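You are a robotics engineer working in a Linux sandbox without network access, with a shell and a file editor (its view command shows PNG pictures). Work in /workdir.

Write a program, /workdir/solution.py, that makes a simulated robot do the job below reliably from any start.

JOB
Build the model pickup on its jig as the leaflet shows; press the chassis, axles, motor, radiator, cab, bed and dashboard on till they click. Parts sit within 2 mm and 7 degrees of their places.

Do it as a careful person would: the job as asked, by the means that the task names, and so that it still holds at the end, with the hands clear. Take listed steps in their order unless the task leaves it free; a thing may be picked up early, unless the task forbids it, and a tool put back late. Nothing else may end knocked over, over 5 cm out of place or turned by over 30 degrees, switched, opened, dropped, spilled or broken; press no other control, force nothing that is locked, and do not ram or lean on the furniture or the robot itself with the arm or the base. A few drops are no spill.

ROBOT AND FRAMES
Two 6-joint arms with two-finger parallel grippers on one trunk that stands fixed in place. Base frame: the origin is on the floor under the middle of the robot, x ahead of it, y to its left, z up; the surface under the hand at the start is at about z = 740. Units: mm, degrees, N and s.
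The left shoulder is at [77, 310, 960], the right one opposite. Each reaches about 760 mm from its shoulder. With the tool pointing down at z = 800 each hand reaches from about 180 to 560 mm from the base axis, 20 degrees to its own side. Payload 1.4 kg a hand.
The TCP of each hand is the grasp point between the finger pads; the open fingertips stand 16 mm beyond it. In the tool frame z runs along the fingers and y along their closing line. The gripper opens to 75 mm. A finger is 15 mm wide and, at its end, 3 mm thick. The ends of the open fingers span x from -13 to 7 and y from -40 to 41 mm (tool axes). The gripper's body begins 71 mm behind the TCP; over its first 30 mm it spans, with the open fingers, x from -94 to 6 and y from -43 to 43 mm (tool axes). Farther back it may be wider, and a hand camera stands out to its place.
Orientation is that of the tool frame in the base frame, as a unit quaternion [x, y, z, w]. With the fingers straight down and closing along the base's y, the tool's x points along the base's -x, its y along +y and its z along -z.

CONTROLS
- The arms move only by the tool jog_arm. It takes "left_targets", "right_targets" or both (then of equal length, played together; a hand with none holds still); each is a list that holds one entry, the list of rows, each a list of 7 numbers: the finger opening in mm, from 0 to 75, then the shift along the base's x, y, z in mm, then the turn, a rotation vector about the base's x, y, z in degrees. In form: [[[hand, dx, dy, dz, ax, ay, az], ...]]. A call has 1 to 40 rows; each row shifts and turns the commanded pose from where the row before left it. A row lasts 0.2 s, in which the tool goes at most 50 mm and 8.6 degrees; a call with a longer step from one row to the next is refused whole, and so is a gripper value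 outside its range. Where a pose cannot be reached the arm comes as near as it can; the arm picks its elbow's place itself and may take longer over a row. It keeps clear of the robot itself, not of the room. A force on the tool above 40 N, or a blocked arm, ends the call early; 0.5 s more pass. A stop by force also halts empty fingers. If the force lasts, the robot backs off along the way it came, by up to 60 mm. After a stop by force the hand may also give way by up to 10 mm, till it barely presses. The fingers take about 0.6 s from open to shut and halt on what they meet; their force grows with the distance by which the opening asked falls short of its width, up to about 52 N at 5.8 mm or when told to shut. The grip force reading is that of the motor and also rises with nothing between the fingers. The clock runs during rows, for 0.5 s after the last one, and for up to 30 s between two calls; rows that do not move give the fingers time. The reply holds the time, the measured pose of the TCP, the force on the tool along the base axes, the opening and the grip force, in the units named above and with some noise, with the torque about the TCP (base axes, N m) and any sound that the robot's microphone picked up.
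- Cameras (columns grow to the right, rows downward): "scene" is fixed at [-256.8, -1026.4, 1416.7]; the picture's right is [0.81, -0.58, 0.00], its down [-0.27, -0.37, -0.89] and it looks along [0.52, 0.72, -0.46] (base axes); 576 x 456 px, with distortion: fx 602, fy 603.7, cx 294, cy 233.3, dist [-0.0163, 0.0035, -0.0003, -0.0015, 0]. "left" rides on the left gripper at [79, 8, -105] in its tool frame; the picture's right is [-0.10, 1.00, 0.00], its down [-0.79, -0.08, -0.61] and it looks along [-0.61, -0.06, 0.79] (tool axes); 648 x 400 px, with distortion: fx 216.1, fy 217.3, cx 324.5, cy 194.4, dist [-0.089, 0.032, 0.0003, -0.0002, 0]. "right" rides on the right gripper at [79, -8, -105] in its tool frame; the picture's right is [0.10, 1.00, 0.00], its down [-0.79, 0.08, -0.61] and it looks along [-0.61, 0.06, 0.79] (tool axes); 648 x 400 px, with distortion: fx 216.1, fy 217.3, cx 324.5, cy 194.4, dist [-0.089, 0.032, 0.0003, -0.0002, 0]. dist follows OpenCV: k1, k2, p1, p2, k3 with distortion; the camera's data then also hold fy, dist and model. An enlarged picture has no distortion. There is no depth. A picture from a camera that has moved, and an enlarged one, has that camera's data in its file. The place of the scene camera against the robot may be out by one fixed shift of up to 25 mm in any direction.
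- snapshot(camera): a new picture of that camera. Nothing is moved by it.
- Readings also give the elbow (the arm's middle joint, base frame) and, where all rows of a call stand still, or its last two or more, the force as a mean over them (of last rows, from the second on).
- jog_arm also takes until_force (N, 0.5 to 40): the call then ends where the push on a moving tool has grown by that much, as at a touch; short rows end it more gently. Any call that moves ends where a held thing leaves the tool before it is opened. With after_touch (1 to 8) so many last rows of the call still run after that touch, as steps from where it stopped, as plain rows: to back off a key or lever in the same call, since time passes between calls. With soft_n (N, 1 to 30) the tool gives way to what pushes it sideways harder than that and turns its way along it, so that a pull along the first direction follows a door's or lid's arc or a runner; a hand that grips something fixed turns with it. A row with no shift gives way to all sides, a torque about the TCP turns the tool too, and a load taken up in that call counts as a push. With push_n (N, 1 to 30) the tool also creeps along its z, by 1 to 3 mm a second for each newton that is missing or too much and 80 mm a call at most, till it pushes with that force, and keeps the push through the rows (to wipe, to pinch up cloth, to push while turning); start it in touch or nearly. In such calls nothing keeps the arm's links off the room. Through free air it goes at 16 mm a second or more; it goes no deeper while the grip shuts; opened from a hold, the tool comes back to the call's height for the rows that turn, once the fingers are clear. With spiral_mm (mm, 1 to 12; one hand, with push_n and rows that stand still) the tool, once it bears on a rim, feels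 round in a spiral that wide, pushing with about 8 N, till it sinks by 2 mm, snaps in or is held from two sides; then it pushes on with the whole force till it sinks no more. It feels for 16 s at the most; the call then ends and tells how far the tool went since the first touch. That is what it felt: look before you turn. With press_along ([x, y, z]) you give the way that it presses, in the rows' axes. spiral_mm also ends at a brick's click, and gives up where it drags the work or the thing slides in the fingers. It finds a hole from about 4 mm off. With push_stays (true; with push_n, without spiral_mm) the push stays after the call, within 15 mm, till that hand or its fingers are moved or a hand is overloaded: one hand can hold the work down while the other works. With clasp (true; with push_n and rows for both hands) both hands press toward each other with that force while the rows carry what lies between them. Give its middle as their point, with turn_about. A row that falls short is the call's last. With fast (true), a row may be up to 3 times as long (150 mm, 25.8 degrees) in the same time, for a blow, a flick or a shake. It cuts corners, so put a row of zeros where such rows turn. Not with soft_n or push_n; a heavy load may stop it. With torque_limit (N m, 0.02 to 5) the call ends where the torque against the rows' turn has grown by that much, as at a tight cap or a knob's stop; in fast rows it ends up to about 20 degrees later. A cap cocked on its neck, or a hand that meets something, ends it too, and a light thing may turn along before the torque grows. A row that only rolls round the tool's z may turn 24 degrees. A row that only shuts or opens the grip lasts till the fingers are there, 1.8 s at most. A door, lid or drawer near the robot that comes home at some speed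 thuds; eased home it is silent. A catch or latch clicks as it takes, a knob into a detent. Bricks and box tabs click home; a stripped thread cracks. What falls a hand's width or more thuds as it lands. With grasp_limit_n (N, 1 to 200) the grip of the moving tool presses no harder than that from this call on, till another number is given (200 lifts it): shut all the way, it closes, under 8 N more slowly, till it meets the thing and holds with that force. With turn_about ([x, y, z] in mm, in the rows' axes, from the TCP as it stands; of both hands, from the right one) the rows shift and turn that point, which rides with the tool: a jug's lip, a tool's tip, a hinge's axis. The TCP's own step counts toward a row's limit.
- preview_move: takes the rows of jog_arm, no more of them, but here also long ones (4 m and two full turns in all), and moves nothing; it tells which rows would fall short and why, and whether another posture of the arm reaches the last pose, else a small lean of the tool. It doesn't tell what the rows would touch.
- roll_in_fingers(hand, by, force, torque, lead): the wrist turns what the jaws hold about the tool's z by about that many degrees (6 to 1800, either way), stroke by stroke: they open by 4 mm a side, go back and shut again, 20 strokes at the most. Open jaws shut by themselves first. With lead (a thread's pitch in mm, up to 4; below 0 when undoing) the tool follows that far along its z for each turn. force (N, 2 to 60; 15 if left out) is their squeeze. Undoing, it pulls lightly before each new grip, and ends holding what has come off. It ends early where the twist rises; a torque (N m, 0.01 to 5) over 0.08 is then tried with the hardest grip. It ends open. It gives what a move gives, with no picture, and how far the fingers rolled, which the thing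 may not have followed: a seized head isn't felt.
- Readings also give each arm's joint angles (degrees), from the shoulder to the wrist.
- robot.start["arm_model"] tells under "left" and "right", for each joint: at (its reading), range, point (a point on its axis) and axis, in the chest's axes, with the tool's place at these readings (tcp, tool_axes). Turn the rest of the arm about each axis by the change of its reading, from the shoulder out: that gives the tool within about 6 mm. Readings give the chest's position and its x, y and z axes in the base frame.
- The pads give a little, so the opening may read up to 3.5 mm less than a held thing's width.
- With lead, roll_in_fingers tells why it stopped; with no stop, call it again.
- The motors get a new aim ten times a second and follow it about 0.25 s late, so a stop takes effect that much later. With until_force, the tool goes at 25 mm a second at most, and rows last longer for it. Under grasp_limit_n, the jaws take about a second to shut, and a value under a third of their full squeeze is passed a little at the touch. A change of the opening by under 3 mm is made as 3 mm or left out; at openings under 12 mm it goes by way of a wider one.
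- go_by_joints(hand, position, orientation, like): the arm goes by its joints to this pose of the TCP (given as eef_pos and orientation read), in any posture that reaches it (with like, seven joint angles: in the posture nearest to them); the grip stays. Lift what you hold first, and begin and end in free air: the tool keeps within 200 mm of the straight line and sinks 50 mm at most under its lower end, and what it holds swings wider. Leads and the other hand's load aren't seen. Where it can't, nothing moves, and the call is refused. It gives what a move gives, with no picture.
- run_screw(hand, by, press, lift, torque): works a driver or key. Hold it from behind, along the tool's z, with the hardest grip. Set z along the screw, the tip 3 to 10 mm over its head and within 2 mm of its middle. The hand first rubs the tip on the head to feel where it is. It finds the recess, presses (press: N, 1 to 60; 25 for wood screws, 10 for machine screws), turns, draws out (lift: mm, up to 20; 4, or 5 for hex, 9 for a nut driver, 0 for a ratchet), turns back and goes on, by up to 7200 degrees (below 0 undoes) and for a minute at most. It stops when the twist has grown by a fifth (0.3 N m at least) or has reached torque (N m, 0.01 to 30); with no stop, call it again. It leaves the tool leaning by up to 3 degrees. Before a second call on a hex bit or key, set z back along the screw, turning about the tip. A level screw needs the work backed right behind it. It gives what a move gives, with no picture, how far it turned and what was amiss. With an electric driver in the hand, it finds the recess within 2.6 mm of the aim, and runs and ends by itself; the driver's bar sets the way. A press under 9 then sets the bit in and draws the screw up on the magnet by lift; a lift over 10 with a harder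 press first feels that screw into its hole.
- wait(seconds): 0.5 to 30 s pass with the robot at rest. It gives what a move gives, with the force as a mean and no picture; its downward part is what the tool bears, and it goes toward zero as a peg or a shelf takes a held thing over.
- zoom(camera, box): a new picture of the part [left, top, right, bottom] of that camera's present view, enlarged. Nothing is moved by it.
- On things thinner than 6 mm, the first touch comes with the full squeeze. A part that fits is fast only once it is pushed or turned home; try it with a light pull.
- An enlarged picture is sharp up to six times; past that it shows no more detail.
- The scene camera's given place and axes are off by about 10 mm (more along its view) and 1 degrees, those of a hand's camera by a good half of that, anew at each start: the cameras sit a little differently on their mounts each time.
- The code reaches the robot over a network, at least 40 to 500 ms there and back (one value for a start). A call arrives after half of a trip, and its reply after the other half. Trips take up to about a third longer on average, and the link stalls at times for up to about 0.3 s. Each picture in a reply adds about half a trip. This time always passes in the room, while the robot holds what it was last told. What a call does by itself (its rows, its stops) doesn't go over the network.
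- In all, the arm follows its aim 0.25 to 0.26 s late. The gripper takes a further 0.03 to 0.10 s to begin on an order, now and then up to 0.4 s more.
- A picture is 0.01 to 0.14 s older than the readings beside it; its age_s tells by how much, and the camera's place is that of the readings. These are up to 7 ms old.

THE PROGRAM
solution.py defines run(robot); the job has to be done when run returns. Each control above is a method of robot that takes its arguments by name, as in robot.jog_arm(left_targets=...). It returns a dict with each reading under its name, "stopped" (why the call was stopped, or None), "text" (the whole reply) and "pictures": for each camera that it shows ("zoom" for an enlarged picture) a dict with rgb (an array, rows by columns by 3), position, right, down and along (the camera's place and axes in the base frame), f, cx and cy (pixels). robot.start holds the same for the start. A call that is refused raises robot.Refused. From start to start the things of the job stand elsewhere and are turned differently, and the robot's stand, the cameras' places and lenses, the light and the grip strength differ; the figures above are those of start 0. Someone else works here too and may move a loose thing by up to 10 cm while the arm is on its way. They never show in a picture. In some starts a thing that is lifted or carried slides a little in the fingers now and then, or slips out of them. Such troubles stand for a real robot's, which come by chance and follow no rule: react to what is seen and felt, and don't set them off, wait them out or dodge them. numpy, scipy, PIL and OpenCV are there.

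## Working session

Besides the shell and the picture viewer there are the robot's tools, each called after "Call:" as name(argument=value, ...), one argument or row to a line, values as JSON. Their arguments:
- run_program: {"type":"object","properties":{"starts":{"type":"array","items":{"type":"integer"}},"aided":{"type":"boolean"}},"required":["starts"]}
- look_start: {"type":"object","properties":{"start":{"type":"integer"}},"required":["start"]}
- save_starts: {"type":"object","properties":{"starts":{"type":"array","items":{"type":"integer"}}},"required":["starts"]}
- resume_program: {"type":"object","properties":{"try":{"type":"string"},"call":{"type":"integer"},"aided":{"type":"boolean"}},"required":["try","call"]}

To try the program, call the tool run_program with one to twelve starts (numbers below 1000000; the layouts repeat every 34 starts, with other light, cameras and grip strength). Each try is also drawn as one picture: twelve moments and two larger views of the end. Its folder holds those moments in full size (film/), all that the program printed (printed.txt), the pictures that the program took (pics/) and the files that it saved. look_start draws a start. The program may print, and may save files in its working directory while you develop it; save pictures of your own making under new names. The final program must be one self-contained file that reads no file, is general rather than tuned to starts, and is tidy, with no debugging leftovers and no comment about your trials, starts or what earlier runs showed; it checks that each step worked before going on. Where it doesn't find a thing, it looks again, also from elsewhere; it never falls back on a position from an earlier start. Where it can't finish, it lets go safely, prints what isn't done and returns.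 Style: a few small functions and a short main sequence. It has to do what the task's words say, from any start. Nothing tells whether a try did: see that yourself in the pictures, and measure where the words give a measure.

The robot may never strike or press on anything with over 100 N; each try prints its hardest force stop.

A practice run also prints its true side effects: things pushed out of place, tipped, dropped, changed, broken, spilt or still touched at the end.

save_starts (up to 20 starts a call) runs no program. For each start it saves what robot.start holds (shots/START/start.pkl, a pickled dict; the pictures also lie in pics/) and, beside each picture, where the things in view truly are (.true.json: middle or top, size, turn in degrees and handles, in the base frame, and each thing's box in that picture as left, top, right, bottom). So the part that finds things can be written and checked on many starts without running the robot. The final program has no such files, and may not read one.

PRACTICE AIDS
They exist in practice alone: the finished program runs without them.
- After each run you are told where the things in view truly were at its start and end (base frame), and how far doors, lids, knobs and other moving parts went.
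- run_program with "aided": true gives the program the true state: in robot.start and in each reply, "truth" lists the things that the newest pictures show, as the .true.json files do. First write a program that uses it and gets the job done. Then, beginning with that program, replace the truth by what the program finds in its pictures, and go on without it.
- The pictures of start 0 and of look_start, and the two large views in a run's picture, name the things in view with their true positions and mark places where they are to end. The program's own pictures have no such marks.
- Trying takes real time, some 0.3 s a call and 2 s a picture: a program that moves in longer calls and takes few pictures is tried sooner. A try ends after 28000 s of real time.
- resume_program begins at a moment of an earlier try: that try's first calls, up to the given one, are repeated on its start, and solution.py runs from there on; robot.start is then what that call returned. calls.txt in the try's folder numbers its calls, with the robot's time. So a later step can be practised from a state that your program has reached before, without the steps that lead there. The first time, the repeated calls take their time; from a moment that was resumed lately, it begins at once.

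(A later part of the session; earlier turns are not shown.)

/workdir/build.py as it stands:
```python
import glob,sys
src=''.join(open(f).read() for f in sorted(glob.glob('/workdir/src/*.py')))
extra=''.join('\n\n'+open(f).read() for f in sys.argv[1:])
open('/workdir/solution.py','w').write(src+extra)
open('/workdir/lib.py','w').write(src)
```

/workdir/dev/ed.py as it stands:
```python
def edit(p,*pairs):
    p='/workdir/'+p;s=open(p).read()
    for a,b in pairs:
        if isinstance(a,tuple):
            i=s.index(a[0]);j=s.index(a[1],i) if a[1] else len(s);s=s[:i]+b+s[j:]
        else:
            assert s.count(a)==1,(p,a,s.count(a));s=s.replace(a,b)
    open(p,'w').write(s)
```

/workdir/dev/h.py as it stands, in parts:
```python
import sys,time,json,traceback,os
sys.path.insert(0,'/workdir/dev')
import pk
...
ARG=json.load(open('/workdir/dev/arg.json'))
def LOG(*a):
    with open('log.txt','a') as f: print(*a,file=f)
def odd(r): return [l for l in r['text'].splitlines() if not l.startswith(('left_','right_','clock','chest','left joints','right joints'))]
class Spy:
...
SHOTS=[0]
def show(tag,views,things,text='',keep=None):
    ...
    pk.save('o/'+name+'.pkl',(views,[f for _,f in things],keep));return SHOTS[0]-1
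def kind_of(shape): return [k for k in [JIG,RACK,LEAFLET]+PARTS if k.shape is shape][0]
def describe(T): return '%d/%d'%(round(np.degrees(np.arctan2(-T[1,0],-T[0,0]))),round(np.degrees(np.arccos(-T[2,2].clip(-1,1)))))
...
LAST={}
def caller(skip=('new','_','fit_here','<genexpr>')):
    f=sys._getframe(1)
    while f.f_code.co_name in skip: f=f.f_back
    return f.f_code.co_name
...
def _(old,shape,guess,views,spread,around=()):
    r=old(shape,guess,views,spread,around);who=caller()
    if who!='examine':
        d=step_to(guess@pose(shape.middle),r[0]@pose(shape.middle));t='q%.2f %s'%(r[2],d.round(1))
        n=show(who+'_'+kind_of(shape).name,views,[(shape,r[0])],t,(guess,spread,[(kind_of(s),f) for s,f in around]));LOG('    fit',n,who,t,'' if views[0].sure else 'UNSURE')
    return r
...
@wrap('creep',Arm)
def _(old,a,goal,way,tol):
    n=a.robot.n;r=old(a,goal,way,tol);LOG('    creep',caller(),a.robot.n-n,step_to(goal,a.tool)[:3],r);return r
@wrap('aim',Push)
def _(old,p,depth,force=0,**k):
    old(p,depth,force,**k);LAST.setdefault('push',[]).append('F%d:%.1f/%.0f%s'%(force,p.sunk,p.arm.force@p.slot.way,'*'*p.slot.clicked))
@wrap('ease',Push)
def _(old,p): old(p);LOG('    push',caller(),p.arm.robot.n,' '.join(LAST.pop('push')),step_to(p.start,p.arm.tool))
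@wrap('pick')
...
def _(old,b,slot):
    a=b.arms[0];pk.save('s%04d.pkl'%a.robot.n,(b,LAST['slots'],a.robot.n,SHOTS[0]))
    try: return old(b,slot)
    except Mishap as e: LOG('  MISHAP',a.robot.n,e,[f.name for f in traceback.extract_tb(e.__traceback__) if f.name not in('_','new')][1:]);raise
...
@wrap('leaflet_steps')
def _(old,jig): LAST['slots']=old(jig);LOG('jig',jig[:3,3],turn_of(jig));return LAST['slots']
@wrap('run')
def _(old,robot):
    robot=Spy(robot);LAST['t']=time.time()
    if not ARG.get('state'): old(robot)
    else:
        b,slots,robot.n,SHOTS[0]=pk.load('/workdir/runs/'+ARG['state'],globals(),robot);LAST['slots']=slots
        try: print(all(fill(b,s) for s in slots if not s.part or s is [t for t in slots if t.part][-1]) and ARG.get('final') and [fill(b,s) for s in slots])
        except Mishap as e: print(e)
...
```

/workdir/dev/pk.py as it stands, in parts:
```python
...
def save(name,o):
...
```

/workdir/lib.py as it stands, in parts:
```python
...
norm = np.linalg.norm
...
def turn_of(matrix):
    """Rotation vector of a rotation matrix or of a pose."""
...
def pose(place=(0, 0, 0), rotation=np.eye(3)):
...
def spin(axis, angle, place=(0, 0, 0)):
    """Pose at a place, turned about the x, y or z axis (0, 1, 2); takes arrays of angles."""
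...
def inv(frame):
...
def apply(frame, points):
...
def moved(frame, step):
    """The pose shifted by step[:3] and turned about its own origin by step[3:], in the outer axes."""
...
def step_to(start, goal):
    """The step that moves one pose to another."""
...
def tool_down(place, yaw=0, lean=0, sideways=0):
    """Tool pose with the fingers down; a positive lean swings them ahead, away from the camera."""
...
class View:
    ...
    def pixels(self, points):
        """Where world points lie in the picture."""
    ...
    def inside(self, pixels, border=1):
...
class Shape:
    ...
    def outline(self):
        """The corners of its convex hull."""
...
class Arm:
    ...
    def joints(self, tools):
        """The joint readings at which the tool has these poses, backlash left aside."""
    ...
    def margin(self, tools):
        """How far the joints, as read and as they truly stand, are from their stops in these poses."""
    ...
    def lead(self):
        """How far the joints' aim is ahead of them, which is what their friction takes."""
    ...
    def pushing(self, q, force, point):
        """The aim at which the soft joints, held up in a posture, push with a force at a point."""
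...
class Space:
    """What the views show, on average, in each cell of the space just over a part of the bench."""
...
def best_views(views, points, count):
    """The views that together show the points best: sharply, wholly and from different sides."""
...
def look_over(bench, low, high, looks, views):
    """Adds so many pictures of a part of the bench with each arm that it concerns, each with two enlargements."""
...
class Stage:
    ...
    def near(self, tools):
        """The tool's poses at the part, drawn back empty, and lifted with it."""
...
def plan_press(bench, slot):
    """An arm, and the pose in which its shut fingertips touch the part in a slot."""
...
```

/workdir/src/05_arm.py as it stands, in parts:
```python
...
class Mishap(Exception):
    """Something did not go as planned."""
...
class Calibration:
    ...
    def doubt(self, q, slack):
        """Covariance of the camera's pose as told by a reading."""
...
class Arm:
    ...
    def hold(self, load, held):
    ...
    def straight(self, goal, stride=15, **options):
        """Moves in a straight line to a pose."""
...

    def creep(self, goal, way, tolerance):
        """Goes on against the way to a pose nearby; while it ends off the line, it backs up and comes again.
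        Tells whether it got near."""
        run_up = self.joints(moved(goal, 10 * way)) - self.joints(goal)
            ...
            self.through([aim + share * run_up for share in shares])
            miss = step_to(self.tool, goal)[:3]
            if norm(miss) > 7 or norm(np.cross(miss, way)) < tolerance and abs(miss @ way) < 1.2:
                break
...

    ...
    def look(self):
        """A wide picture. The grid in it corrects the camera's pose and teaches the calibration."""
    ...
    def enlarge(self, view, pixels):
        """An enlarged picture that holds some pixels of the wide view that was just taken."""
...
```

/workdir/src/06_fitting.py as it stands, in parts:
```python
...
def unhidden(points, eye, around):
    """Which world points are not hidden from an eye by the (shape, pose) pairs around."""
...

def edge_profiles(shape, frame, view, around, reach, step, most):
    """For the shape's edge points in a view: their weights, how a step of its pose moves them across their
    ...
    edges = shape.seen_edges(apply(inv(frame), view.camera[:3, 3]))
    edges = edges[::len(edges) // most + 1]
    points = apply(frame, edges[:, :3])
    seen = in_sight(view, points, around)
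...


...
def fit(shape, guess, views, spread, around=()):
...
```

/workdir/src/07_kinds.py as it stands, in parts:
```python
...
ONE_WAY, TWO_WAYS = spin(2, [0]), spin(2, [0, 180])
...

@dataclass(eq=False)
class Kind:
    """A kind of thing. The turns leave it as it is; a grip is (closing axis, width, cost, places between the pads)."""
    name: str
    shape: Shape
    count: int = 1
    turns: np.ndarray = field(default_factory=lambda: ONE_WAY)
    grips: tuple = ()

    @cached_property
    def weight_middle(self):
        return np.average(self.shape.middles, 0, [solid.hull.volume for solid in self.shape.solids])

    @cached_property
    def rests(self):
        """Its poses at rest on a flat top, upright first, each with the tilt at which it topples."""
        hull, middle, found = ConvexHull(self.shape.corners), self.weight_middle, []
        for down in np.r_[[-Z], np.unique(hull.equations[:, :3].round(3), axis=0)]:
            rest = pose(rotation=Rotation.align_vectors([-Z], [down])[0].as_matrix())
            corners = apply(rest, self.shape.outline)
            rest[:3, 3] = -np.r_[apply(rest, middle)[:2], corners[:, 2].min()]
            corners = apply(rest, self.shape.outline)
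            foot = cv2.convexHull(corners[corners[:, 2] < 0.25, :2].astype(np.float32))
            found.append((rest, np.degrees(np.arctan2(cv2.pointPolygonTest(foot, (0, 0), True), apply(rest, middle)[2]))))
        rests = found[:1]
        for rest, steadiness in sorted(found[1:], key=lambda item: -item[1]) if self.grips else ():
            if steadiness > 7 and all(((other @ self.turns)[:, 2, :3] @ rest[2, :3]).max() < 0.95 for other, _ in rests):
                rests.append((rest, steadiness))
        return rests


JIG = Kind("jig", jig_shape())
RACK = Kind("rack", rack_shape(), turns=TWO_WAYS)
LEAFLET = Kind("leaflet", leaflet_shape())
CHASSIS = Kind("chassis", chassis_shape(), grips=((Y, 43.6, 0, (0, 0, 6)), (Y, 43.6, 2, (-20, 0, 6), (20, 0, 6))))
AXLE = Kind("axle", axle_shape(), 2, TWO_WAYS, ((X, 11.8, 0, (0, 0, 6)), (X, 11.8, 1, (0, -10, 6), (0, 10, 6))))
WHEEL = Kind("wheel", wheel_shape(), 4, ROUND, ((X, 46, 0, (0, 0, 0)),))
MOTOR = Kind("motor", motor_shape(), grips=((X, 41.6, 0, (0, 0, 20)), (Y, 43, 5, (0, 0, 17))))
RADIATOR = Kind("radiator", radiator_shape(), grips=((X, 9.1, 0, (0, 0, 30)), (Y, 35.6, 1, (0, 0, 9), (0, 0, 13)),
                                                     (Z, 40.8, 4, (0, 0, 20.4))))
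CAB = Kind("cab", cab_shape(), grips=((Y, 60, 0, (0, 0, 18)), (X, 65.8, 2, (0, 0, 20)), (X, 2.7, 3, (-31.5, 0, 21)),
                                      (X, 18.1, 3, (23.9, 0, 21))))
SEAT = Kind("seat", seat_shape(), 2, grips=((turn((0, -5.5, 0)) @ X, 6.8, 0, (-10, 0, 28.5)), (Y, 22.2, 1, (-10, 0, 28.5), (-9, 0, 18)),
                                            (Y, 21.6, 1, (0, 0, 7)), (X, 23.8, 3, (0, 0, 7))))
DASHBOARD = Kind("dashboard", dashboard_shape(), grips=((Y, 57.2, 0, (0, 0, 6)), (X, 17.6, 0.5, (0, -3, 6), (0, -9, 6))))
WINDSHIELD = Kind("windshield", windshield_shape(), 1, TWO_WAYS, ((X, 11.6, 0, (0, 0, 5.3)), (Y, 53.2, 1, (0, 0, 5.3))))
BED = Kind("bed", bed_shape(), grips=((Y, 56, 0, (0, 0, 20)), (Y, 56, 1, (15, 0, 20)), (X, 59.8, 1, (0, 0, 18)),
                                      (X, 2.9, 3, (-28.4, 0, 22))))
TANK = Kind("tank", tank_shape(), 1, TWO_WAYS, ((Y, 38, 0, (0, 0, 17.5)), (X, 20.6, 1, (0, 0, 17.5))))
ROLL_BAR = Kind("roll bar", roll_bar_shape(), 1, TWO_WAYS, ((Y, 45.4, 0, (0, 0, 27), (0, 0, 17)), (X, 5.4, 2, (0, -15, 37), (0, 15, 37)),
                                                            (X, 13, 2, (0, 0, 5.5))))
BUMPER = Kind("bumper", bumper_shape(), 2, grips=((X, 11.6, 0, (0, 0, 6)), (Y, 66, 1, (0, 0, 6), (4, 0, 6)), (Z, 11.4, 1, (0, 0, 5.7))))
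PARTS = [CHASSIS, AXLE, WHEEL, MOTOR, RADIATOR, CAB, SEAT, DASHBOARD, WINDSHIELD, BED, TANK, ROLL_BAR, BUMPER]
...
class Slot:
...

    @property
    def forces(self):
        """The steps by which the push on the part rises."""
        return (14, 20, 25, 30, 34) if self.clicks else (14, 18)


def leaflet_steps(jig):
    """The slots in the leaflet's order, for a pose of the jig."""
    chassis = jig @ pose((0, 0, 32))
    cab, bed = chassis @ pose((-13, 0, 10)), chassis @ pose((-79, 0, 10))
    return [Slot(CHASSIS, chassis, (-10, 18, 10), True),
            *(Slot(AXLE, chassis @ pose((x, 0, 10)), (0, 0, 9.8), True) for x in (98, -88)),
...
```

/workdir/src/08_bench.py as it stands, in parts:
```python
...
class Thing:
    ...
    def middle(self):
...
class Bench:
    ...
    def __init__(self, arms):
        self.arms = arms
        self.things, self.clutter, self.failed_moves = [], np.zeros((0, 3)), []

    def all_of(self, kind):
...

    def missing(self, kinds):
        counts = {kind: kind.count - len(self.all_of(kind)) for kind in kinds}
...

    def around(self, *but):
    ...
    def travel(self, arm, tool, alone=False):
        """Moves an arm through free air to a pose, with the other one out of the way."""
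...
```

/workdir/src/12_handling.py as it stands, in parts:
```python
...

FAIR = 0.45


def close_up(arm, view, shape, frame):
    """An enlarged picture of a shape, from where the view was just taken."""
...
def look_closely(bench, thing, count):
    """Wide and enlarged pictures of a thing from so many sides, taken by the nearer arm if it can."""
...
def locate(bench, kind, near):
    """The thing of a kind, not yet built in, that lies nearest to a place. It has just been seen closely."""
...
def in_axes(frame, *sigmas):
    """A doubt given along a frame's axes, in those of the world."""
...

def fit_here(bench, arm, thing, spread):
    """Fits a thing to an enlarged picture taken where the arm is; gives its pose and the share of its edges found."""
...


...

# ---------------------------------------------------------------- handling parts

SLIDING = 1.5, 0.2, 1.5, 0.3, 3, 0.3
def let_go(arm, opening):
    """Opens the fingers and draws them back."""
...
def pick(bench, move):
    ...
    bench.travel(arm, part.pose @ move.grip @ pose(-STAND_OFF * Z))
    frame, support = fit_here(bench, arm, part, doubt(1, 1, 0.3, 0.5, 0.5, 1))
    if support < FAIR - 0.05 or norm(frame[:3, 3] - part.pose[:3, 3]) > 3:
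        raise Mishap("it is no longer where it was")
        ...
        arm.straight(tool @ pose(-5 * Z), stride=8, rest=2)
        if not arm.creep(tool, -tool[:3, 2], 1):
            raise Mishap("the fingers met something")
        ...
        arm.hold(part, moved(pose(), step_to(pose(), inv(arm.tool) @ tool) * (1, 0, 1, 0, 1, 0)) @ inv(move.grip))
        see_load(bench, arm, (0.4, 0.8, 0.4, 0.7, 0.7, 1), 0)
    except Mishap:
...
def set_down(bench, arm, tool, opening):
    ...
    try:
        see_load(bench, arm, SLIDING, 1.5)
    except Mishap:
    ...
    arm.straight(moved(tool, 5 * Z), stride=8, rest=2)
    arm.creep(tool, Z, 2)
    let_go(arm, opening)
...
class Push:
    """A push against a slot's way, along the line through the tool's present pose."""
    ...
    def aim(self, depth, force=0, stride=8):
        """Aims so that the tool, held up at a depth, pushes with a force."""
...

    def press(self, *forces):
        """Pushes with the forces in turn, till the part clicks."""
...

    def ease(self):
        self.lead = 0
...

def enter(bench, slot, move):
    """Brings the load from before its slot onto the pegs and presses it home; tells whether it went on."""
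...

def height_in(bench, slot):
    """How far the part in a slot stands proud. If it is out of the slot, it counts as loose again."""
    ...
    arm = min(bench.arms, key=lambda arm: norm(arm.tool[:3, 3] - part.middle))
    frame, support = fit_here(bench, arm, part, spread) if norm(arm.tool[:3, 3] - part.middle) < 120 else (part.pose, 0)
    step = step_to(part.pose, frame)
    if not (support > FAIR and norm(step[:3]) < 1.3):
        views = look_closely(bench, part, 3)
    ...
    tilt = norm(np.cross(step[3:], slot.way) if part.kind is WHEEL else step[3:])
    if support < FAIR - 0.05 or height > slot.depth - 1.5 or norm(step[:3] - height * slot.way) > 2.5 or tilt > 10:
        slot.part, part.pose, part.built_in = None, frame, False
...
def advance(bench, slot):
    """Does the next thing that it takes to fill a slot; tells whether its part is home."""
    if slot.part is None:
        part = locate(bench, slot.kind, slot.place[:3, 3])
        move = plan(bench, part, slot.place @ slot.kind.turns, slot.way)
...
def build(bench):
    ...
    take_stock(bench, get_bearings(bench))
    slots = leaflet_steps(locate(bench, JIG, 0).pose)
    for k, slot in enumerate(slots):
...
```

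View /workdir/m.png

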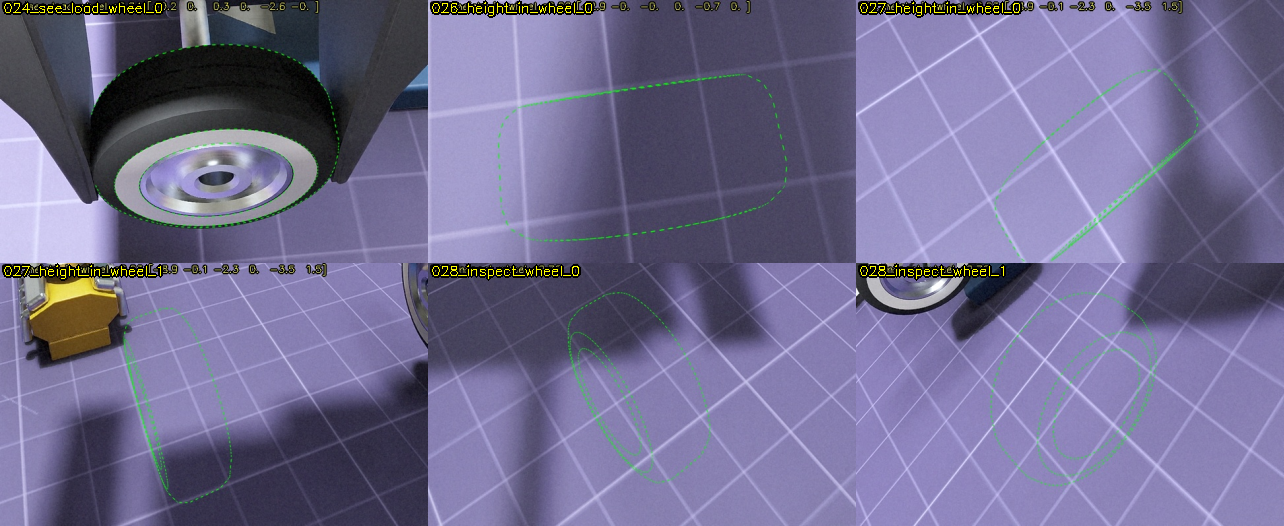

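```bash
cd /workdir
python - <<'EOF'
import sys;sys.path.insert(0,'/workdir/dev')
from ed import edit
edit('src/06_fitting.py',
('''def edge_profiles(''','''class Group:
    """Shapes that are fixed to each other, each with its pose in the group; it can be fitted like a shape."""

    def __init__(self, members):
        self.members = members
        self.outline = np.vstack([apply(frame, shape.outline) for shape, frame in members])
        self.middle = (self.outline.min(0) + self.outline.max(0)) / 2
        self.radius = norm(self.outline - self.middle, axis=1).max()

    def seen_edges(self, eye):
        found = []
        for k, (shape, frame) in enumerate(self.members):
            edges = shape.seen_edges(apply(inv(frame), eye))
            edges = np.c_[apply(frame, edges[:, :3]), edges[:, 3], edges[:, 4:7] @ frame[:3, :3].T]
            found.append(edges[unhidden(edges[:, :3], eye, self.members[:k] + self.members[k + 1:])])
        return np.vstack(found)


def edge_profiles('''),
('''    edges = edges[::len(edges) // most + 1]
''','''    edges = edges[view.inside(view.pixels(apply(frame, edges[:, :3])))]
    edges = edges[::len(edges) // most + 1]
'''))
edit('src/07_kinds.py',
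(('@dataclass(eq=False)\nclass Slot',None),'''@dataclass(eq=False)
class Slot:
    """A part's place on the jig. It slides in along an axis by the depth; at the spot a finger can press it home."""
    jig: object
    kind: Kind
    on_jig: np.ndarray
    spot: tuple
    clicks: bool = False
    axis: np.ndarray = field(default_factory=lambda: Z)
    depth: float = 6
    part: object = None
    clicked: bool = False
    presses: int = 0

    @property
    def place(self):
        return self.jig.pose @ self.on_jig

    @property
    def way(self):
        """The direction in which its part comes off."""
        return self.jig.pose[:3, :3] @ self.axis

    @property
    def forces(self):
        """The steps by which the push on its part rises. Sideways the jig stands only a light one."""
        return (8, 14, 20, 25, 30, 34) if self.clicks else (8, 14) if self.axis[2] else (1.5, 3, 4.5)


def leaflet_steps(jig):
    """The slots on the jig, in the leaflet's order."""
    chassis = pose((0, 0, 32))
    cab, bed = chassis @ pose((-13, 0, 10)), chassis @ pose((-79, 0, 10))
    return [Slot(jig, *step) for step in (
        (CHASSIS, chassis, (-10, 18, 10), True),
        *((AXLE, chassis @ pose((x, 0, 10)), (0, 0, 9.8), True) for x in (98, -88)),
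        *((WHEEL, chassis @ pose((x, 42 * side, 15)), (0, 8.2 * side, 0), False, side * Y, 16) for x in (98, -88) for side in (1, -1)),
        (MOTOR, chassis @ pose((47, 0, 10)), (0, 0, 38), True),
        (RADIATOR, chassis @ pose((81, 0, 10)), (0, 0, 40.8), True),
        (CAB, cab, (0, 0, 9.2), True),
        *((SEAT, cab @ pose((-15, y, 9)), (3, 0, 12.5)) for y in (13.5, -13.5)),
        (DASHBOARD, cab @ pose((24, 0, 28)), (0, 0, 10), True),
        (WINDSHIELD, cab @ pose((24, 0, 38)), (0, 0, 31.1)),
        (BED, bed, (3, 0, 16.2), True),
        (TANK, bed @ pose((-11, 0, 16)), (0, 0, 30.1)),
        (ROLL_BAR, bed @ pose((18, 0, 16)), (0, 0, 45.9)),
        *((BUMPER, chassis @ spin(2, yaw) @ pose((117, 0, 10)), (0, 0, 11.4)) for yaw in (0, 180)))]
'''))
edit('src/08_bench.py',
('''    def missing(self, kinds):''','''    @property
    def truck(self):
        """The jig and the parts on it."""
        return self.all_of(JIG) + [thing for thing in self.things if thing.built_in]

    def move_truck(self, frame):
        change = frame @ inv(self.truck[0].pose)
        for thing in self.truck:
            thing.pose = change @ thing.pose

    def missing(self, kinds):'''))
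edit('src/05_arm.py',
('''    def creep(self, goal, way, tolerance):
        """Goes on against the way to a pose nearby; while it ends off the line, it backs up and comes again.
        Tells whether it got near."""''','''    def creep(self, goal, way, across, along):
        """Goes on against the way to a pose nearby; while it misses by more than so much across and along
        the way, it backs up and comes again. Tells whether it got near."""'''),
('norm(np.cross(miss, way)) < tolerance and abs(miss @ way) < 1.2','norm(np.cross(miss, way)) < across and abs(miss @ way) < along'))
edit('src/12_handling.py',
(('def fit_here(','# ---------------------------------------------------------------- handling'),'''def fit_here(bench, arm, view, thing, spread):
    """Fits a thing to an enlargement of the view just taken; gives its pose and the share of its edges found."""
    close = close_up(arm, view, thing.kind.shape, thing.pose)
    return fit(thing.kind.shape, thing.pose, [close], spread, bench.around(thing))[::2]


def see_load(bench, arm, view, sigmas, slip):
    """Finds the load in the fingers, with doubts along the tool's axes. Its pose there is taken over if it
    has changed by more than the slip, in mm or in two degrees."""
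    load, shape = arm.load, arm.load.kind.shape
    load.pose = arm.tool @ arm.held
    views = [close_up(arm, view, shape, load.pose)]
    frame, _, support = fit(shape, load.pose, views, in_axes(arm.tool, *sigmas), bench.around(load))
    wider, _, wider_support = fit(shape, load.pose, views, in_axes(arm.tool, 4, 0.5, 4, 1, 10, 1), bench.around(load))
    if wider_support > support + 0.06:
        frame, support = wider, wider_support
    if support < POOR:
        raise Mishap("it has shifted in the fingers")
    step = step_to(load.pose @ pose(shape.middle), frame @ pose(shape.middle))
    if max(norm(step[:3]), norm(step[3:]) / 2) > slip:
        arm.hold(load, inv(arm.tool) @ frame)


def fit_truck(bench, guess, views, reach):
    """Fits the jig with all that is on it, flat on the mat; gives its pose and the share of its edges found."""
    truck = bench.truck
    group = Group([(thing.kind.shape, inv(truck[0].pose) @ thing.pose) for thing in truck])
    return fit(group, guess, views, doubt(reach, reach, 0.05, 0.02, 0.02, reach / 2), bench.around(*truck))[::2]


def see_truck(bench, arm, view, slot):
    """Makes sure that the jig still stands where it stood, or follows it if it has slid a little."""
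    close = arm.enlarge(view, view.pixels(apply(slot.place, 60 * np.array([X, Y, -X, -Y]))))
    frame, support = fit_truck(bench, slot.jig.pose, [close], 2)
    if support < POOR:
        bench.truck_lost = True
        raise Mishap("the jig has moved")
    if norm(step_to(slot.place, frame @ slot.on_jig)[:3]) > 0.7:
        bench.move_truck(frame)


def find_truck(bench):
    """Finds the jig anew, with the parts on it."""
    jig = bench.truck[0]
    low, high = jig.middle[:2].round() - 220, jig.middle[:2].round() + 220
    views = look_over(bench, low, high, 3, ())
    space = Space(views, low, high)
    guesses = [jig.pose] + [guess @ flip for _, guess in space.guesses(JIG, space.seen, 3) for flip in TWO_WAYS]
    fits = [fit_truck(bench, guess, best_views(views, Thing(JIG, guess).samples, 4), 4) for guess in guesses]
    frame, support = max(fits, key=lambda found: np.nan_to_num(found[1]))
    if not support > FAIR:
        raise Mishap("the jig is not to be seen")
    bench.move_truck(frame)
    bench.move_truck(fit_truck(bench, jig.pose, look_closely(bench, jig, 4), 1)[0])
    bench.truck_lost = False


'''),
('FAIR = 0.45\n','FAIR, POOR = 0.45, 0.4\n'),
('''fit_here(bench, arm, part, doubt(1, 1, 0.3, 0.5, 0.5, 1))
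    if support < FAIR - 0.05''','''fit_here(bench, arm, arm.look(), part, doubt(1, 1, 0.3, 0.5, 0.5, 1))
    if support < POOR'''),
('arm.creep(tool, -tool[:3, 2], 1)','arm.creep(tool, -tool[:3, 2], 1, 1.2)'),
('see_load(bench, arm, (0.4,','see_load(bench, arm, arm.look(), (0.4,'),
('see_load(bench, arm, SLIDING, 1.5)','see_load(bench, arm, arm.look(), SLIDING, 1.5)'),
('arm.creep(tool, Z, 2)','arm.creep(tool, Z, 2, 1.2)'),
(('    def press(self, *forces):','    def ease'),'''    def press(self, forces, most):
        """Pushes with the forces in turn, till the part clicks or the tool has sunk by the most."""
        for force in forces:
            if not self.slot.clicked and norm(self.arm.force) < 35 and self.sunk < most:
                self.aim(self.sunk, force)

'''),
(('def enter(','def height_in('),'''def enter(arm, slot, target):
    """Brings the load from before its slot onto the pegs and presses it home; tells whether it went on."""
    def tool_at(height):
        return moved(target, height * slot.way) @ inv(arm.held)

    arm.straight(tool_at(slot.depth + 6), stride=5)
    arm.look()
    arm.creep(tool_at(slot.depth + 2), slot.way, 0.55, 2)
    push, height = Push(arm, slot, target[:3, 3]), step_to(tool_at(0), arm.tool)[:3] @ slot.way
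    push.aim(height - slot.depth + 8, stride=3)
    push.press(slot.forces[:1], height - slot.depth + 5)
    entered = height - push.sunk < slot.depth - 2.7
    if entered:
        if height - push.sunk > 4:
            push.aim(height + 2, stride=3)
        push.press(slot.forces[1:], height + 3)
    push.ease()
    if not entered:
        arm.straight(tool_at(slot.depth + 16), stride=8)
    return entered


def mount(bench, slot, move):
    """Puts the load into its slot."""
    arm, part, turned = move.arm, move.part, inv(slot.place) @ move.target
    bench.travel(arm, moved(move.target, (slot.depth + 16) * slot.way) @ inv(arm.held))
    for slip in (1.5, 0, 0, 0):
        view = arm.look()
        see_load(bench, arm, view, SLIDING, slip)
        see_truck(bench, arm, view, slot)
        slid = step_to(pose(), arm.held @ move.grip)
        if norm(slid[:3]) > 5 or norm(slid[3:]) > 10:
            raise Mishap("it has slid in the fingers")
        if enter(arm, slot, slot.place @ turned):
            let_go(arm, move.openings[1])
            slot.part, part.pose, part.built_in = part, slot.place @ turned, True
            return
    raise Mishap("it does not go onto its pegs")


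def press_home(bench, slot):
    """Presses the part in a slot with the shut fingertips."""
    arm, tool = plan_press(bench, slot)
    if abs(arm.tool[2, 3] - tool[2, 3]) < 60:
        bench.travel(arm, moved(arm.tool, 30 * Z))
    arm.opening = 0
    bench.travel(arm, moved(tool, 25 * slot.way))
    arm.look()
    arm.straight(moved(tool, 12 * slot.way), stride=8)
    arm.creep(moved(tool, 7 * slot.way), slot.way, 1.5, 2)
    push = Push(arm, slot, apply(slot.place, slot.spot))
    push.aim(9, stride=3)
    push.press(slot.forces, 12)
    push.ease()
    slot.presses += 1
    arm.straight(moved(tool, 25 * slot.way), stride=10)


'''),
('''    frame, support = fit_here(bench, arm, part, spread) if norm(arm.tool[:3, 3] - part.middle) < 120 else (part.pose, 0)
    step = step_to(part.pose, frame)
''','''    frame, support = part.pose, 0
    if norm(arm.tool[:3, 3] - part.middle) < 120:
        view = arm.look()
        see_truck(bench, arm, view, slot)
        frame, support = fit_here(bench, arm, view, part, spread)
    step = step_to(part.pose, frame)
'''),
('if support < FAIR - 0.05 or height','if support < POOR or height'),
('''    if slot.part is None:
        part = locate''','''    if bench.truck_lost:
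        find_truck(bench)
    elif slot.part is None:
        part = locate'''),
('leaflet_steps(locate(bench, JIG, 0).pose)','leaflet_steps(locate(bench, JIG, 0))'))
edit('src/08_bench.py',('self.things, self.clutter, self.failed_moves = [], np.zeros((0, 3)), []','self.things, self.clutter, self.failed_moves, self.truck_lost = [], np.zeros((0, 3)), [], False'))
edit('dev/h.py',
("def _(old,a,goal,way,tol):\n    n=a.robot.n;r=old(a,goal,way,tol)","def _(old,a,goal,way,*tol):\n    n=a.robot.n;r=old(a,goal,way,*tol)"),
("LOG('jig',jig[:3,3],turn_of(jig))","LOG('jig',jig.pose[:3,3],turn_of(jig.pose))"),
("'left joints','right joints'))]","'left joints','right joints','stops so far'))]"),
("def kind_of(shape): return [k for k in [JIG,RACK,LEAFLET]+PARTS if k.shape is shape][0]","def kind_of(shape): return ([k for k in [JIG,RACK,LEAFLET]+PARTS if k.shape is shape]+[JIG])[0]"),
("skip=('new','_','fit_here','<genexpr>')","skip=('new','_','fit_here','fit_truck','<genexpr>','<listcomp>')"),
("""    if who!='examine':
""","""    if who=='see_load' and spread[:3,:3].trace()>30 and not r[2]>LAST['q']+.06: return r
    LAST['q']=r[2]
    if who!='examine':
"""),
("t='q%.2f %s'%(r[2],d.round(1))","t='q%.2f %s'%(r[2],d.round(1))+(' at slot %s'%step_to(LAST['slot'].place,r[0]@LAST['slot'].on_jig)[:2] if who=='see_truck' else '')"),
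("    a=b.arms[0];pk.save(","    LAST['slot']=slot;a=b.arms[0];pk.save("),
("b,slots,robot.n,SHOTS[0]=pk.load('/workdir/runs/'+ARG['state'],globals(),robot);LAST['slots']=slots","b,slots,robot.n,SHOTS[0]=pk.load('/workdir/runs/'+ARG['state'],globals(),robot);LAST['slots']=slots\n        exec(ARG.get('do',''),globals(),dict(b=b,slots=slots))"))
EOF
cat > dev/arg.json <<'EOF'
{"state":"029_start11/s0307.pkl","do":"b.truck_lost=False\nnew=leaflet_steps(b.all_of(JIG)[0])\nfor n,o in zip(new,slots): n.part,n.clicked=o.part,o.clicked\nslots[:]=new"}
EOF
python build.py dev/h.py; ls runs/029_start11/s0*.pkl | head -8 | tr '\n' ' '
```

```text
runs/029_start11/s0162.pkl runs/029_start11/s0216.pkl runs/029_start11/s0269.pkl runs/029_start11/s0307.pkl runs/029_start11/s0345.pkl runs/029_start11/s0369.pkl runs/029_start11/s0483.pkl runs/029_start11/s0501.pkl 
```

Call:
resume_program(
  try="029_start11",
  call=307,
)

```text
start 11: the program crashed; ended at 607 s after 194 calls; force stops 0; side effects: none; picture: runs/030_start11/film.png
truly, at the start (base frame, mm): chrome truck bumper middle [282.0, 311.0, 754.0], turned 118.0 degrees; whitewall wheel middle [384.0, 311.0, 773.0], turned -90.0 degrees; whitewall wheel middle [430.0, 311.0, 773.0], turned -90.0 degrees; chrome truck bumper middle [302.0, 177.0, 754.0], turned -106.0 degrees; whitewall wheel middle [476.0, 311.0, 773.0], turned -90.0 degrees; whitewall wheel middle [522.0, 311.0, 773.0], turned -90.0 degrees; tan bucket seat middle [249.0, -246.0, 763.0], turned -165.0 degrees; tan bucket seat middle [521.0, 39.0, 763.0], turned -59.0 degrees; chrome windshield middle [398.0, -224.0, 761.0], turned -111.0 degrees; chrome roll bar middle [254.0, -293.0, 769.0], turned 125.0 degrees; white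 fuel tank middle [319.0, -311.0, 760.0], turned 2.0 degrees; black chassis middle [323.0, 10.0, 754.0], turned -90.0 degrees; gray axle middle [372.0, -28.0, 751.0], turned -176.0 degrees; gray axle middle [472.0, 175.0, 751.0], turned 14.0 degrees; yellow truck motor middle [383.0, 205.0, 765.0], turned -90.0 degrees; chrome radiator shell middle [264.0, 28.0, 753.0], turned -141.0 degrees
truly, at the end (base frame, mm): chrome truck bumper middle [282.0, 311.0, 754.0], turned 118.0 degrees; whitewall wheel middle [380.0, 312.0, 773.0], turned -90.0 degrees; whitewall wheel middle [411.0, 108.0, 793.0], turned -90.0 degrees; chrome truck bumper middle [302.0, 177.0, 754.0], turned -106.0 degrees; whitewall wheel middle [495.0, 108.0, 793.0], turned -90.0 degrees; whitewall wheel middle [518.0, 311.0, 773.0], turned -89.0 degrees; tan bucket seat middle [249.0, -246.0, 763.0], turned -165.0 degrees; tan bucket seat middle [521.0, 39.0, 763.0], turned -59.0 degrees; chrome windshield middle [398.0, -224.0, 761.0], turned -111.0 degrees; chrome roll bar middle [254.0, -293.0, 769.0], turned 125.0 degrees; white fuel tank middle [319.0, -311.0, 760.0], turned 2.0 degrees; black chassis middle [453.0, 10.0, 786.0], turned -90.0 degrees; gray axle middle [453.0, -78.0, 793.0], turned 90.0 degrees; gray axle middle [453.0, 108.0, 793.0], turned 90.0 degrees; yellow truck motor middle [383.0, 205.0, 765.0], turned -90.0 degrees; chrome radiator shell middle [264.0, 28.0, 753.0], turned -141.0 degrees
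e "solution.py", line 2242, in new
    def new(*a,**k): return f(old,*a,**k)
                            ~^^^^^^^^^^^^
  File "solution.py", line 2306, in _
    try: print(all(fill(b,s) for s in slots if not s.part or s is [t for t in slots if t.part][-1]) and ARG.get('final') and [fill(b,s) for s in slots])
               ~~~^^^^^^^^^^^^^^^^^^^^^^^^^^^^^^^^^^^^^^^^^^^^^^^^^^^^^^^^^^^^^^^^^^^^^^^^^^^^^^^^^
  File "solution.py", line 2306, in <genexpr>
    try: print(all(fill(b,s) for s in slots if not s.part or s is [t for t in slots if t.part][-1]) and ARG.get('final') and [fill(b,s) for s in slots])
                   ~~~~^^^^^
  File "solution.py", line 2242, in new
    def new(*a,**k): return f(old,*a,**k)
                            ~^^^^^^^^^^^^
  File "solution.py", line 2296, in _
    return old(b,slot)
  File "solution.py", line 2172, in fill
    if advance(bench, slot):
       ~~~~~~~^^^^^^^^^^^^^
  File "solution.py", line 2242, in new
    def new(*a,**k): return f(old,*a,**k)
                            ~^^^^^^^^^^^^
  File "solution.py", line 2289, in _
    try: return old(b,slot)
                ~~~^^^^^^^^
  File "solution.py", line 2156, in advance
    move = plan(bench, part, slot.place @ slot.kind.turns, slot.way)
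  File "solution.py", line 2242, in new
    def new(*a,**k): return f(old,*a,**k)
                            ~^^^^^^^^^^^^
  File "solution.py", line 2274, in _
    t=time.time();m=old(bench,part,*a)
                    ~~~^^^^^^^^^^^^^^^
  File "solution.py", line 1792, in plan
    (grips, widths, _), grip_costs = grips_of(kind), grip_costs_now(bench, kind)
                                                     ~~~~~~~~~~~~~~^^^^^^^^^^^^^
  File "solution.py", line 1784, in grip_costs_now
    apart = (norm(step_to(kind.turns[:, None] @ move.grip, grips), axis=-1) / 25).min(0)
                  ~~~~~~~^^^^^^^^^^^^^^^^^^^^^^^^^^^^^^^^^^^^^^^^
  File "solution.py", line 73, in step_to
    return np.concatenate([goal[..., :3, 3] - start[..., :3, 3], turn_of(rotation)], -1)
                                                                 ~~~~~~~^^^^^^^^^^
  File "solution.py", line 32, in turn_of
    return np.degrees(Rotation.from_matrix(matrix[..., :3, :3]).as_rotvec())
                      ~~~~~~~~~~~~~~~~~~~~^^^^^^^^^^^^^^^^^^^^^
  File "scipy/spatial/transform/_rotation.pyx", line 1128, in scipy.spatial.transform._rotation.Rotation.from_matrix
ValueError: Expected `matrix` to have shape (3, 3) or (N, 3, 3), got (48, 360, 3, 3)
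```

```bash
cd /workdir && cat runs/030_start11/log.txt | cut -c1-200; wc -l solution.py lib.py src/0[12]*
```

```text
jig [215.1  -0.1  -0.2] [ 0.2  0.1 90. ]
STEP 3 wheel call 307 clock 0 real 0
  inspect 20 wheel True q0.78 [192.4 301.5  27.2] up1.00 [ 0.3  0.6  0.6 -0.1  0.3 -0.4] 2 views 11s 
  plan wheel left w46.0 o[14, 14] 0/0>0/0 last m42,34 0.6s
    fit 21 pick q0.84 [-0.   0.1  0.2 -0.  -0.2  0.3] 
    creep pick 1 [ 0.2 -0.6 -0.7] True
    fit 22 see_load q0.81 [-0.1  0.6  0.2 -0.  -0.1 -0.3] 
    picked 329 gap 44.8 held [ 0.2  0.6 -1.5  0.  -0.3  0.3]
    fit 23 see_load q0.83 [-0.1 -0.   0.2  0.  -2.1 -0.1] 
    fit 24 see_truck q0.79 [ 0.6  0.5  0.  -0.  -0.  -0.1] at slot [0.9 0.6] 
    creep enter 5 [ 0.7 -0.1  0. ] True
    push enter 346 F0:4.2/3 F1:5.1/-0 F0:14.7/4 F3:16.7/2 F4:17.2/7 F0:16.5/-8 [16.5 -0.3  1.1  0.2 -0.1 -0.2]
    fit 25 see_truck q0.79 [-0.1  0.   0.  -0.  -0.   0.3] at slot [-0.5 -0.2] 
    fit 26 height_in q0.82 [-1.   0.1  0.3 -0.1 -0.3 -0.3] 
STEP 4 wheel call 351 clock 429 real 35
  inspect 27 wheel True q0.77 [237.  301.5  28. ] up1.00 [-1.4  0.5  1.2 -0.1  0.6 -0.7] 2 views 7s 
  plan wheel left w46.0 o[14, 14] 0/10>0/10 last m52,35 0.3s
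    fit 28 pick q0.82 [-0.2  0.1  0.   0.   0.   0.3] 
    creep pick 1 [-0.7  0.3  0.9] True
    fit 29 see_load q0.85 [ 0.2  0.6 -0.2 -0.  -0.2  0.2] 
    picked 372 gap 44.8 held [-0.2  0.6  1.  -0.  -0.3 -0.2]
    fit 30 see_load q0.89 [ 0.1 -0.  -0.2  0.   0.3 -0. ] 
    fit 31 see_truck q0.79 [-0.3  0.   0.   0.  -0.   0.1] at slot [-0.5  0.1] 
    creep enter 6 [-0.3  0.2 -0.3] True
    push enter 387 F0:3.7/3 F1:4.0/-2 F0:3.3/-3 [-3.3  1.   2.5 -0.1 -0.2  0.2]
    fit 32 see_load q0.88 [ 0.1 -0.  -0.2  0.   0.4 -0. ] 
    fit 33 see_truck q0.78 [-0.3 -0.   0.   0.  -0.   0.2] at slot [-0.6  0.1] 
    creep enter 5 [-0.7  0.1  0. ] True
    push enter 404 F0:4.6/2 F1:8.5/-4 F0:16.7/6 F3:20.1/0 F4:20.6/6 F0:18.6/-0 [-18.6   0.3   1.6  -0.3  -0.3   0.2]
    fit 34 see_truck q0.83 [-0.3  0.1  0.   0.  -0.   0.1] at slot [-0.6  0.2] 
    fit 35 height_in q0.88 [-0.8  0.3  0.5  0.2  0.1  0.2] 
STEP 5 wheel call 409 clock 497 real 74
  inspect 36 wheel True q0.79 [143.5 302.2  27.5] up1.00 [-3.   1.2  0.5  0.1  0.7  0.9] 2 views 7s 
  plan wheel left w46.0 o[14, 14] 0/0>0/15 last m48,22 0.6s
    fit 37 pick q0.82 [ 0.1  0.2  0.1 -0.  -0.5  0.3] 
    creep pick 1 [-0.8  0.3 -0.8] True
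    fit 38 see_load q0.84 [ 0.4  0.6  0.2  0.  -0.2 -0.2] 
    picked 430 gap 44.8 held [-0.9  0.6 -1.  -0.  -0.1  0.2]
    fit 39 see_load q0.89 [-0.   0.  -0.   0.   0.3 -0.1] 
    fit 40 see_truck q0.78 [-0.1  0.   0.  -0.  -0.   0.2] at slot [ 0.3 -0.1] 
    creep enter 6 [-0.1 -1.   0.9] True
    push enter 445 F0:2.3/4 F1:1.7/3 F0:-0.4/9 [-0.4  2.  -3.3  0.2  0.4 -0.2]
    fit 41 see_load q0.88 [-0.1  0.  -0.   0.   0.4 -0.1] 
    fit 42 see_truck q0.76 [-0.1  0.   0.  -0.  -0.   0.3] at slot [ 0.3 -0.2] 
    creep enter 2 [0.4 0.4 0.3] True
    push enter 456 F0:2.7/4 F1:2.6/-1 F0:0.0/-3 [ 0.   1.1 -3.   0.2  0.6 -0.2]
    fit 43 see_load q0.88 [ 0.  -0.  -0.   0.   0.1 -0. ] 
    fit 44 see_truck q0.75 [ 0.5  0.1  0.  -0.  -0.   0.3] at slot [ 1.  -0.1] 
    creep enter 3 [ 0.6  0.1 -0.5] True
    push enter 468 F0:1.9/3 F1:1.7/-2 F0:-1.2/-2 [-1.2  2.5 -1.8  0.3  1.  -0.2]
    fit 45 see_load q0.88 [-0.   0.   0.   0.   0.1 -0. ] 
    fit 46 see_truck q0.76 [-0.7 -0.1  0.  -0.  -0.   0. ] at slot [-0.7 -0.1] 
    creep enter 4 [ 0.1  0.  -0.5] True
    push enter 481 F0:1.3/-1 F1:0.8/-2 F0:-1.7/-1 [-1.7  1.1 -3.4  0.1  0.8 -0.2]
    fit 47 see_load q0.86 [ 0.1 -0.  -0.1  0.  -0.  -0. ] 
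    creep set_down 1 [-0.1 -0.1 12.2] False
  MISHAP 489 it does not go onto its pegs ['carry', 'mount']
  inspect 48 wheel True q0.64 [141.6 302.   27.2] up1.00 [-2.6 -0.6  4.1  0.1 -0.3  0.2] 2 views 9s UNSURE
  2308 solution.py
  2197 lib.py
   127 src/01_geometry.py
   171 src/02_views.py
  4803 total
```

```bash
cd /workdir && python - <<'EOF'
import sys;sys.path.insert(0,'/workdir/dev')
from ed import edit
edit('src/11_planning.py',
('''            apart = (norm(step_to(kind.turns[:, None] @ move.grip, grips), axis=-1) / 25).min(0)
''','''            apart = np.min([norm(step_to(alike @ move.grip, grips), axis=1) for alike in kind.turns], 0) / 25
'''))
edit('dev/h.py',
("""append('F%d:%.1f/%.0f%s'%(force,p.sunk,p.arm.force@p.slot.way,'*'*p.slot.clicked))""",
 """append('F%d:%.1f/%.0f%s(%.1f,%.1f)'%(force,p.sunk,p.arm.force@p.slot.way,'*'*p.slot.clicked,*np.delete(step_to(p.start,p.arm.tool)[:3],abs(p.slot.way).argmax())))
    if ARG.get('peek') and p.arm.load: peek(p.arm,p.slot)
def peek(a,slot):
    v=a.look();b=LAST['b'];L=a.load;L.pose=a.tool@a.held;c=a.enlarge(v,v.pixels(apply(slot.place,40*np.array([X,Y,-X,-Y]))))
    n=show('peek',[c],[(L.kind.shape,L.pose)]+[(t.kind.shape,t.pose) for t in b.truck],str(step_to(slot.place,L.pose)[:3]));LOG('      peek',n,step_to(slot.place,L.pose)[:3],'lead',a.lead.round(2))"""),
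("LAST['slot']=slot;","LAST['slot']=slot;LAST['b']=b;"),
("' '.join(LAST.pop('push')),step_to(p.start,p.arm.tool))","' '.join(LAST.pop('push')))"))
EOF
cat > dev/arg.json <<'EOF'
{"state":"030_start11/s0409.pkl","peek":1,"last":5}
EOF
python build.py dev/h.py; sed -n '1,2p;102,103p' runs/030_start11/calls.txt; wc -l runs/030_start11/calls.txt
cat > /tmp/c.py <<'EOF'
import sys;sys.path[:0]=['/workdir','/workdir/dev']
from lib import *
import pk,lib
np.set_printoptions(precision=2,suppress=True,linewidth=200)
b,slots,n,_=pk.load('/workdir/runs/030_start11/s0409.pkl',vars(lib))
for s in slots[3:7]:
  for a in b.arms:
    for lean in (0,15):
        T=tool_down(s.place[:3,3]+(0,0,10),0,lean);q=a.joints(T);d=a.pushing(q,-s.way,s.place[:3,3])
        print(a.name,lean,'m%.0f'%a.margin(T),d-q,step_to(a.calibration.tool(q,0),a.calibration.tool(d,0)))
EOF
python /tmp/c.py
```

```text
1 3.2 s jog_arm
2 4.1 s go_by_joints
102 119.7 s wait
103 119.8 s snapshot
501 runs/030_start11/calls.txt
right 0 m-45 [-0.29 -0.07 -0.06 -0.73  0.48  0.21] [ 4.38  0.09 -0.66  0.28 -0.95 -0.38]
right 15 m-3 [-0.29 -0.07 -0.11 -0.93  0.82 -0.16] [ 6.78  0.18  1.38  0.31 -1.31 -0.27]
left 0 m34 [-0.14 -0.11 -0.23 -1.32  0.44 -0.01] [ 7.37 -1.04  0.51 -0.31 -1.65  0.12]
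left 15 m55 [-0.14 -0.1  -0.24 -1.3   0.49 -0.01] [ 7.53 -1.35  2.16 -0.35 -1.65  0.23]
right 0 m-45 [ 0.29  0.08  0.06  0.77 -0.38 -0.41] [-4.24 -0.22  0.72 -0.27  0.97  0.59]
right 15 m-45 [ 0.29  0.08  0.06  0.78 -0.5  -0.25] [-4.78  0.01 -0.15 -0.31  1.02  0.5 ]
left 0 m9 [ 0.14  0.11  0.17  1.37 -0.38  0.01] [-7.03  0.4  -0.31  0.25  1.65 -0.11]
left 15 m44 [ 0.14  0.11  0.22  1.36 -0.41  0.01] [-7.56  0.77 -2.15  0.3   1.69 -0.21]
right 0 m32 [-0.16 -0.1  -0.21 -1.25  0.54 -0.11] [ 7.14  1.07  0.42  0.32 -1.59 -0.05]
right 15 m53 [-0.16 -0.09 -0.23 -1.22  0.57 -0.11] [ 7.16  1.41  1.95  0.36 -1.56 -0.18]
left 0 m-25 [-0.27 -0.08 -0.06 -0.8   0.41  0.27] [ 5.02 -0.41 -0.54 -0.31 -1.    0.44]
left 15 m23 [-0.27 -0.08 -0.14 -1.03  0.77 -0.01] [ 6.98 -0.56  1.65 -0.38 -1.39  0.4 ]
right 0 m-22 [ 0.16  0.1   0.17  1.33 -0.47  0.11] [-6.91 -0.36 -0.24 -0.27  1.61  0.04]
right 15 m31 [ 0.16  0.1   0.21  1.31 -0.49  0.11] [-7.38 -0.85 -2.   -0.32  1.62  0.16]
left 0 m-25 [ 0.27  0.09  0.06  0.83 -0.29 -0.45] [-4.87  0.48  0.56  0.3   1.   -0.64]
left 15 m-25 [ 0.27  0.09  0.07  0.84 -0.44 -0.31] [-5.41  0.22 -0.34  0.35  1.07 -0.56]
```

Call:
resume_program(
  try="030_start11",
  call=409,
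)

```text
start 11: the program ran to its end; ended at 3605 s after 3204 calls; force stops 0; side effects: none; picture: runs/031_start11/film.png
truly, at the start (base frame, mm): chrome truck bumper middle [282.0, 311.0, 754.0], turned 118.0 degrees; whitewall wheel middle [384.0, 311.0, 773.0], turned -90.0 degrees; whitewall wheel middle [430.0, 311.0, 773.0], turned -90.0 degrees; chrome truck bumper middle [302.0, 177.0, 754.0], turned -106.0 degrees; whitewall wheel middle [476.0, 311.0, 773.0], turned -90.0 degrees; whitewall wheel middle [522.0, 311.0, 773.0], turned -90.0 degrees; tan bucket seat middle [249.0, -246.0, 763.0], turned -165.0 degrees; tan bucket seat middle [521.0, 39.0, 763.0], turned -59.0 degrees; chrome windshield middle [398.0, -224.0, 761.0], turned -111.0 degrees; chrome roll bar middle [254.0, -293.0, 769.0], turned 125.0 degrees; white fuel tank middle [319.0, -311.0, 760.0], turned 2.0 degrees; black chassis middle [323.0, 10.0, 754.0], turned -90.0 degrees; gray axle middle [372.0, -28.0, 751.0], turned -176.0 degrees; gray axle middle [472.0, 175.0, 751.0], turned 14.0 degrees; yellow truck motor middle [383.0, 205.0, 765.0], turned -90.0 degrees; chrome radiator shell middle [264.0, 28.0, 753.0], turned -141.0 degrees
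truly, at the end (base frame, mm): chrome truck bumper middle [282.0, 311.0, 754.0], turned 118.0 degrees; whitewall wheel middle [355.0, 310.0, 764.0], turned -92.0 degrees; whitewall wheel middle [411.0, 108.0, 793.0], turned -90.0 degrees; chrome truck bumper middle [302.0, 177.0, 754.0], turned -106.0 degrees; whitewall wheel middle [495.0, 108.0, 793.0], turned -90.0 degrees; whitewall wheel middle [516.0, 311.0, 773.0], turned -90.0 degrees; tan bucket seat middle [249.0, -246.0, 763.0], turned -165.0 degrees; tan bucket seat middle [521.0, 39.0, 763.0], turned -59.0 degrees; chrome windshield middle [398.0, -224.0, 761.0], turned -111.0 degrees; chrome roll bar middle [254.0, -293.0, 769.0], turned 125.0 degrees; white fuel tank middle [319.0, -311.0, 760.0], turned 2.0 degrees; black chassis middle [453.0, 10.0, 786.0], turned -90.0 degrees; gray axle middle [453.0, -78.0, 793.0], turned 90.0 degrees; gray axle middle [453.0, 108.0, 793.0], turned 90.0 degrees; yellow truck motor middle [383.0, 205.0, 765.0], turned -90.0 degrees; chrome radiator shell middle [264.0, 28.0, 753.0], turned -141.0 degrees
wheel: it does not go onto its pegs
wheel: no wheel is to be seen
wheel: no wheel is to be seen
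wheel: no wheel is to be seen
wheel: no wheel is to be seen
wheel: no wheel is to be seen
wheel: no wheel is to be seen
wheel: no wheel is to be seen
wheel: no wheel is to be seen
wheel: no wheel is to be seen
wheel: no wheel is to be seen
wheel: no wheel is to be seen
wheel: no wheel is to be seen
wheel: no wheel is to be seen
False
```

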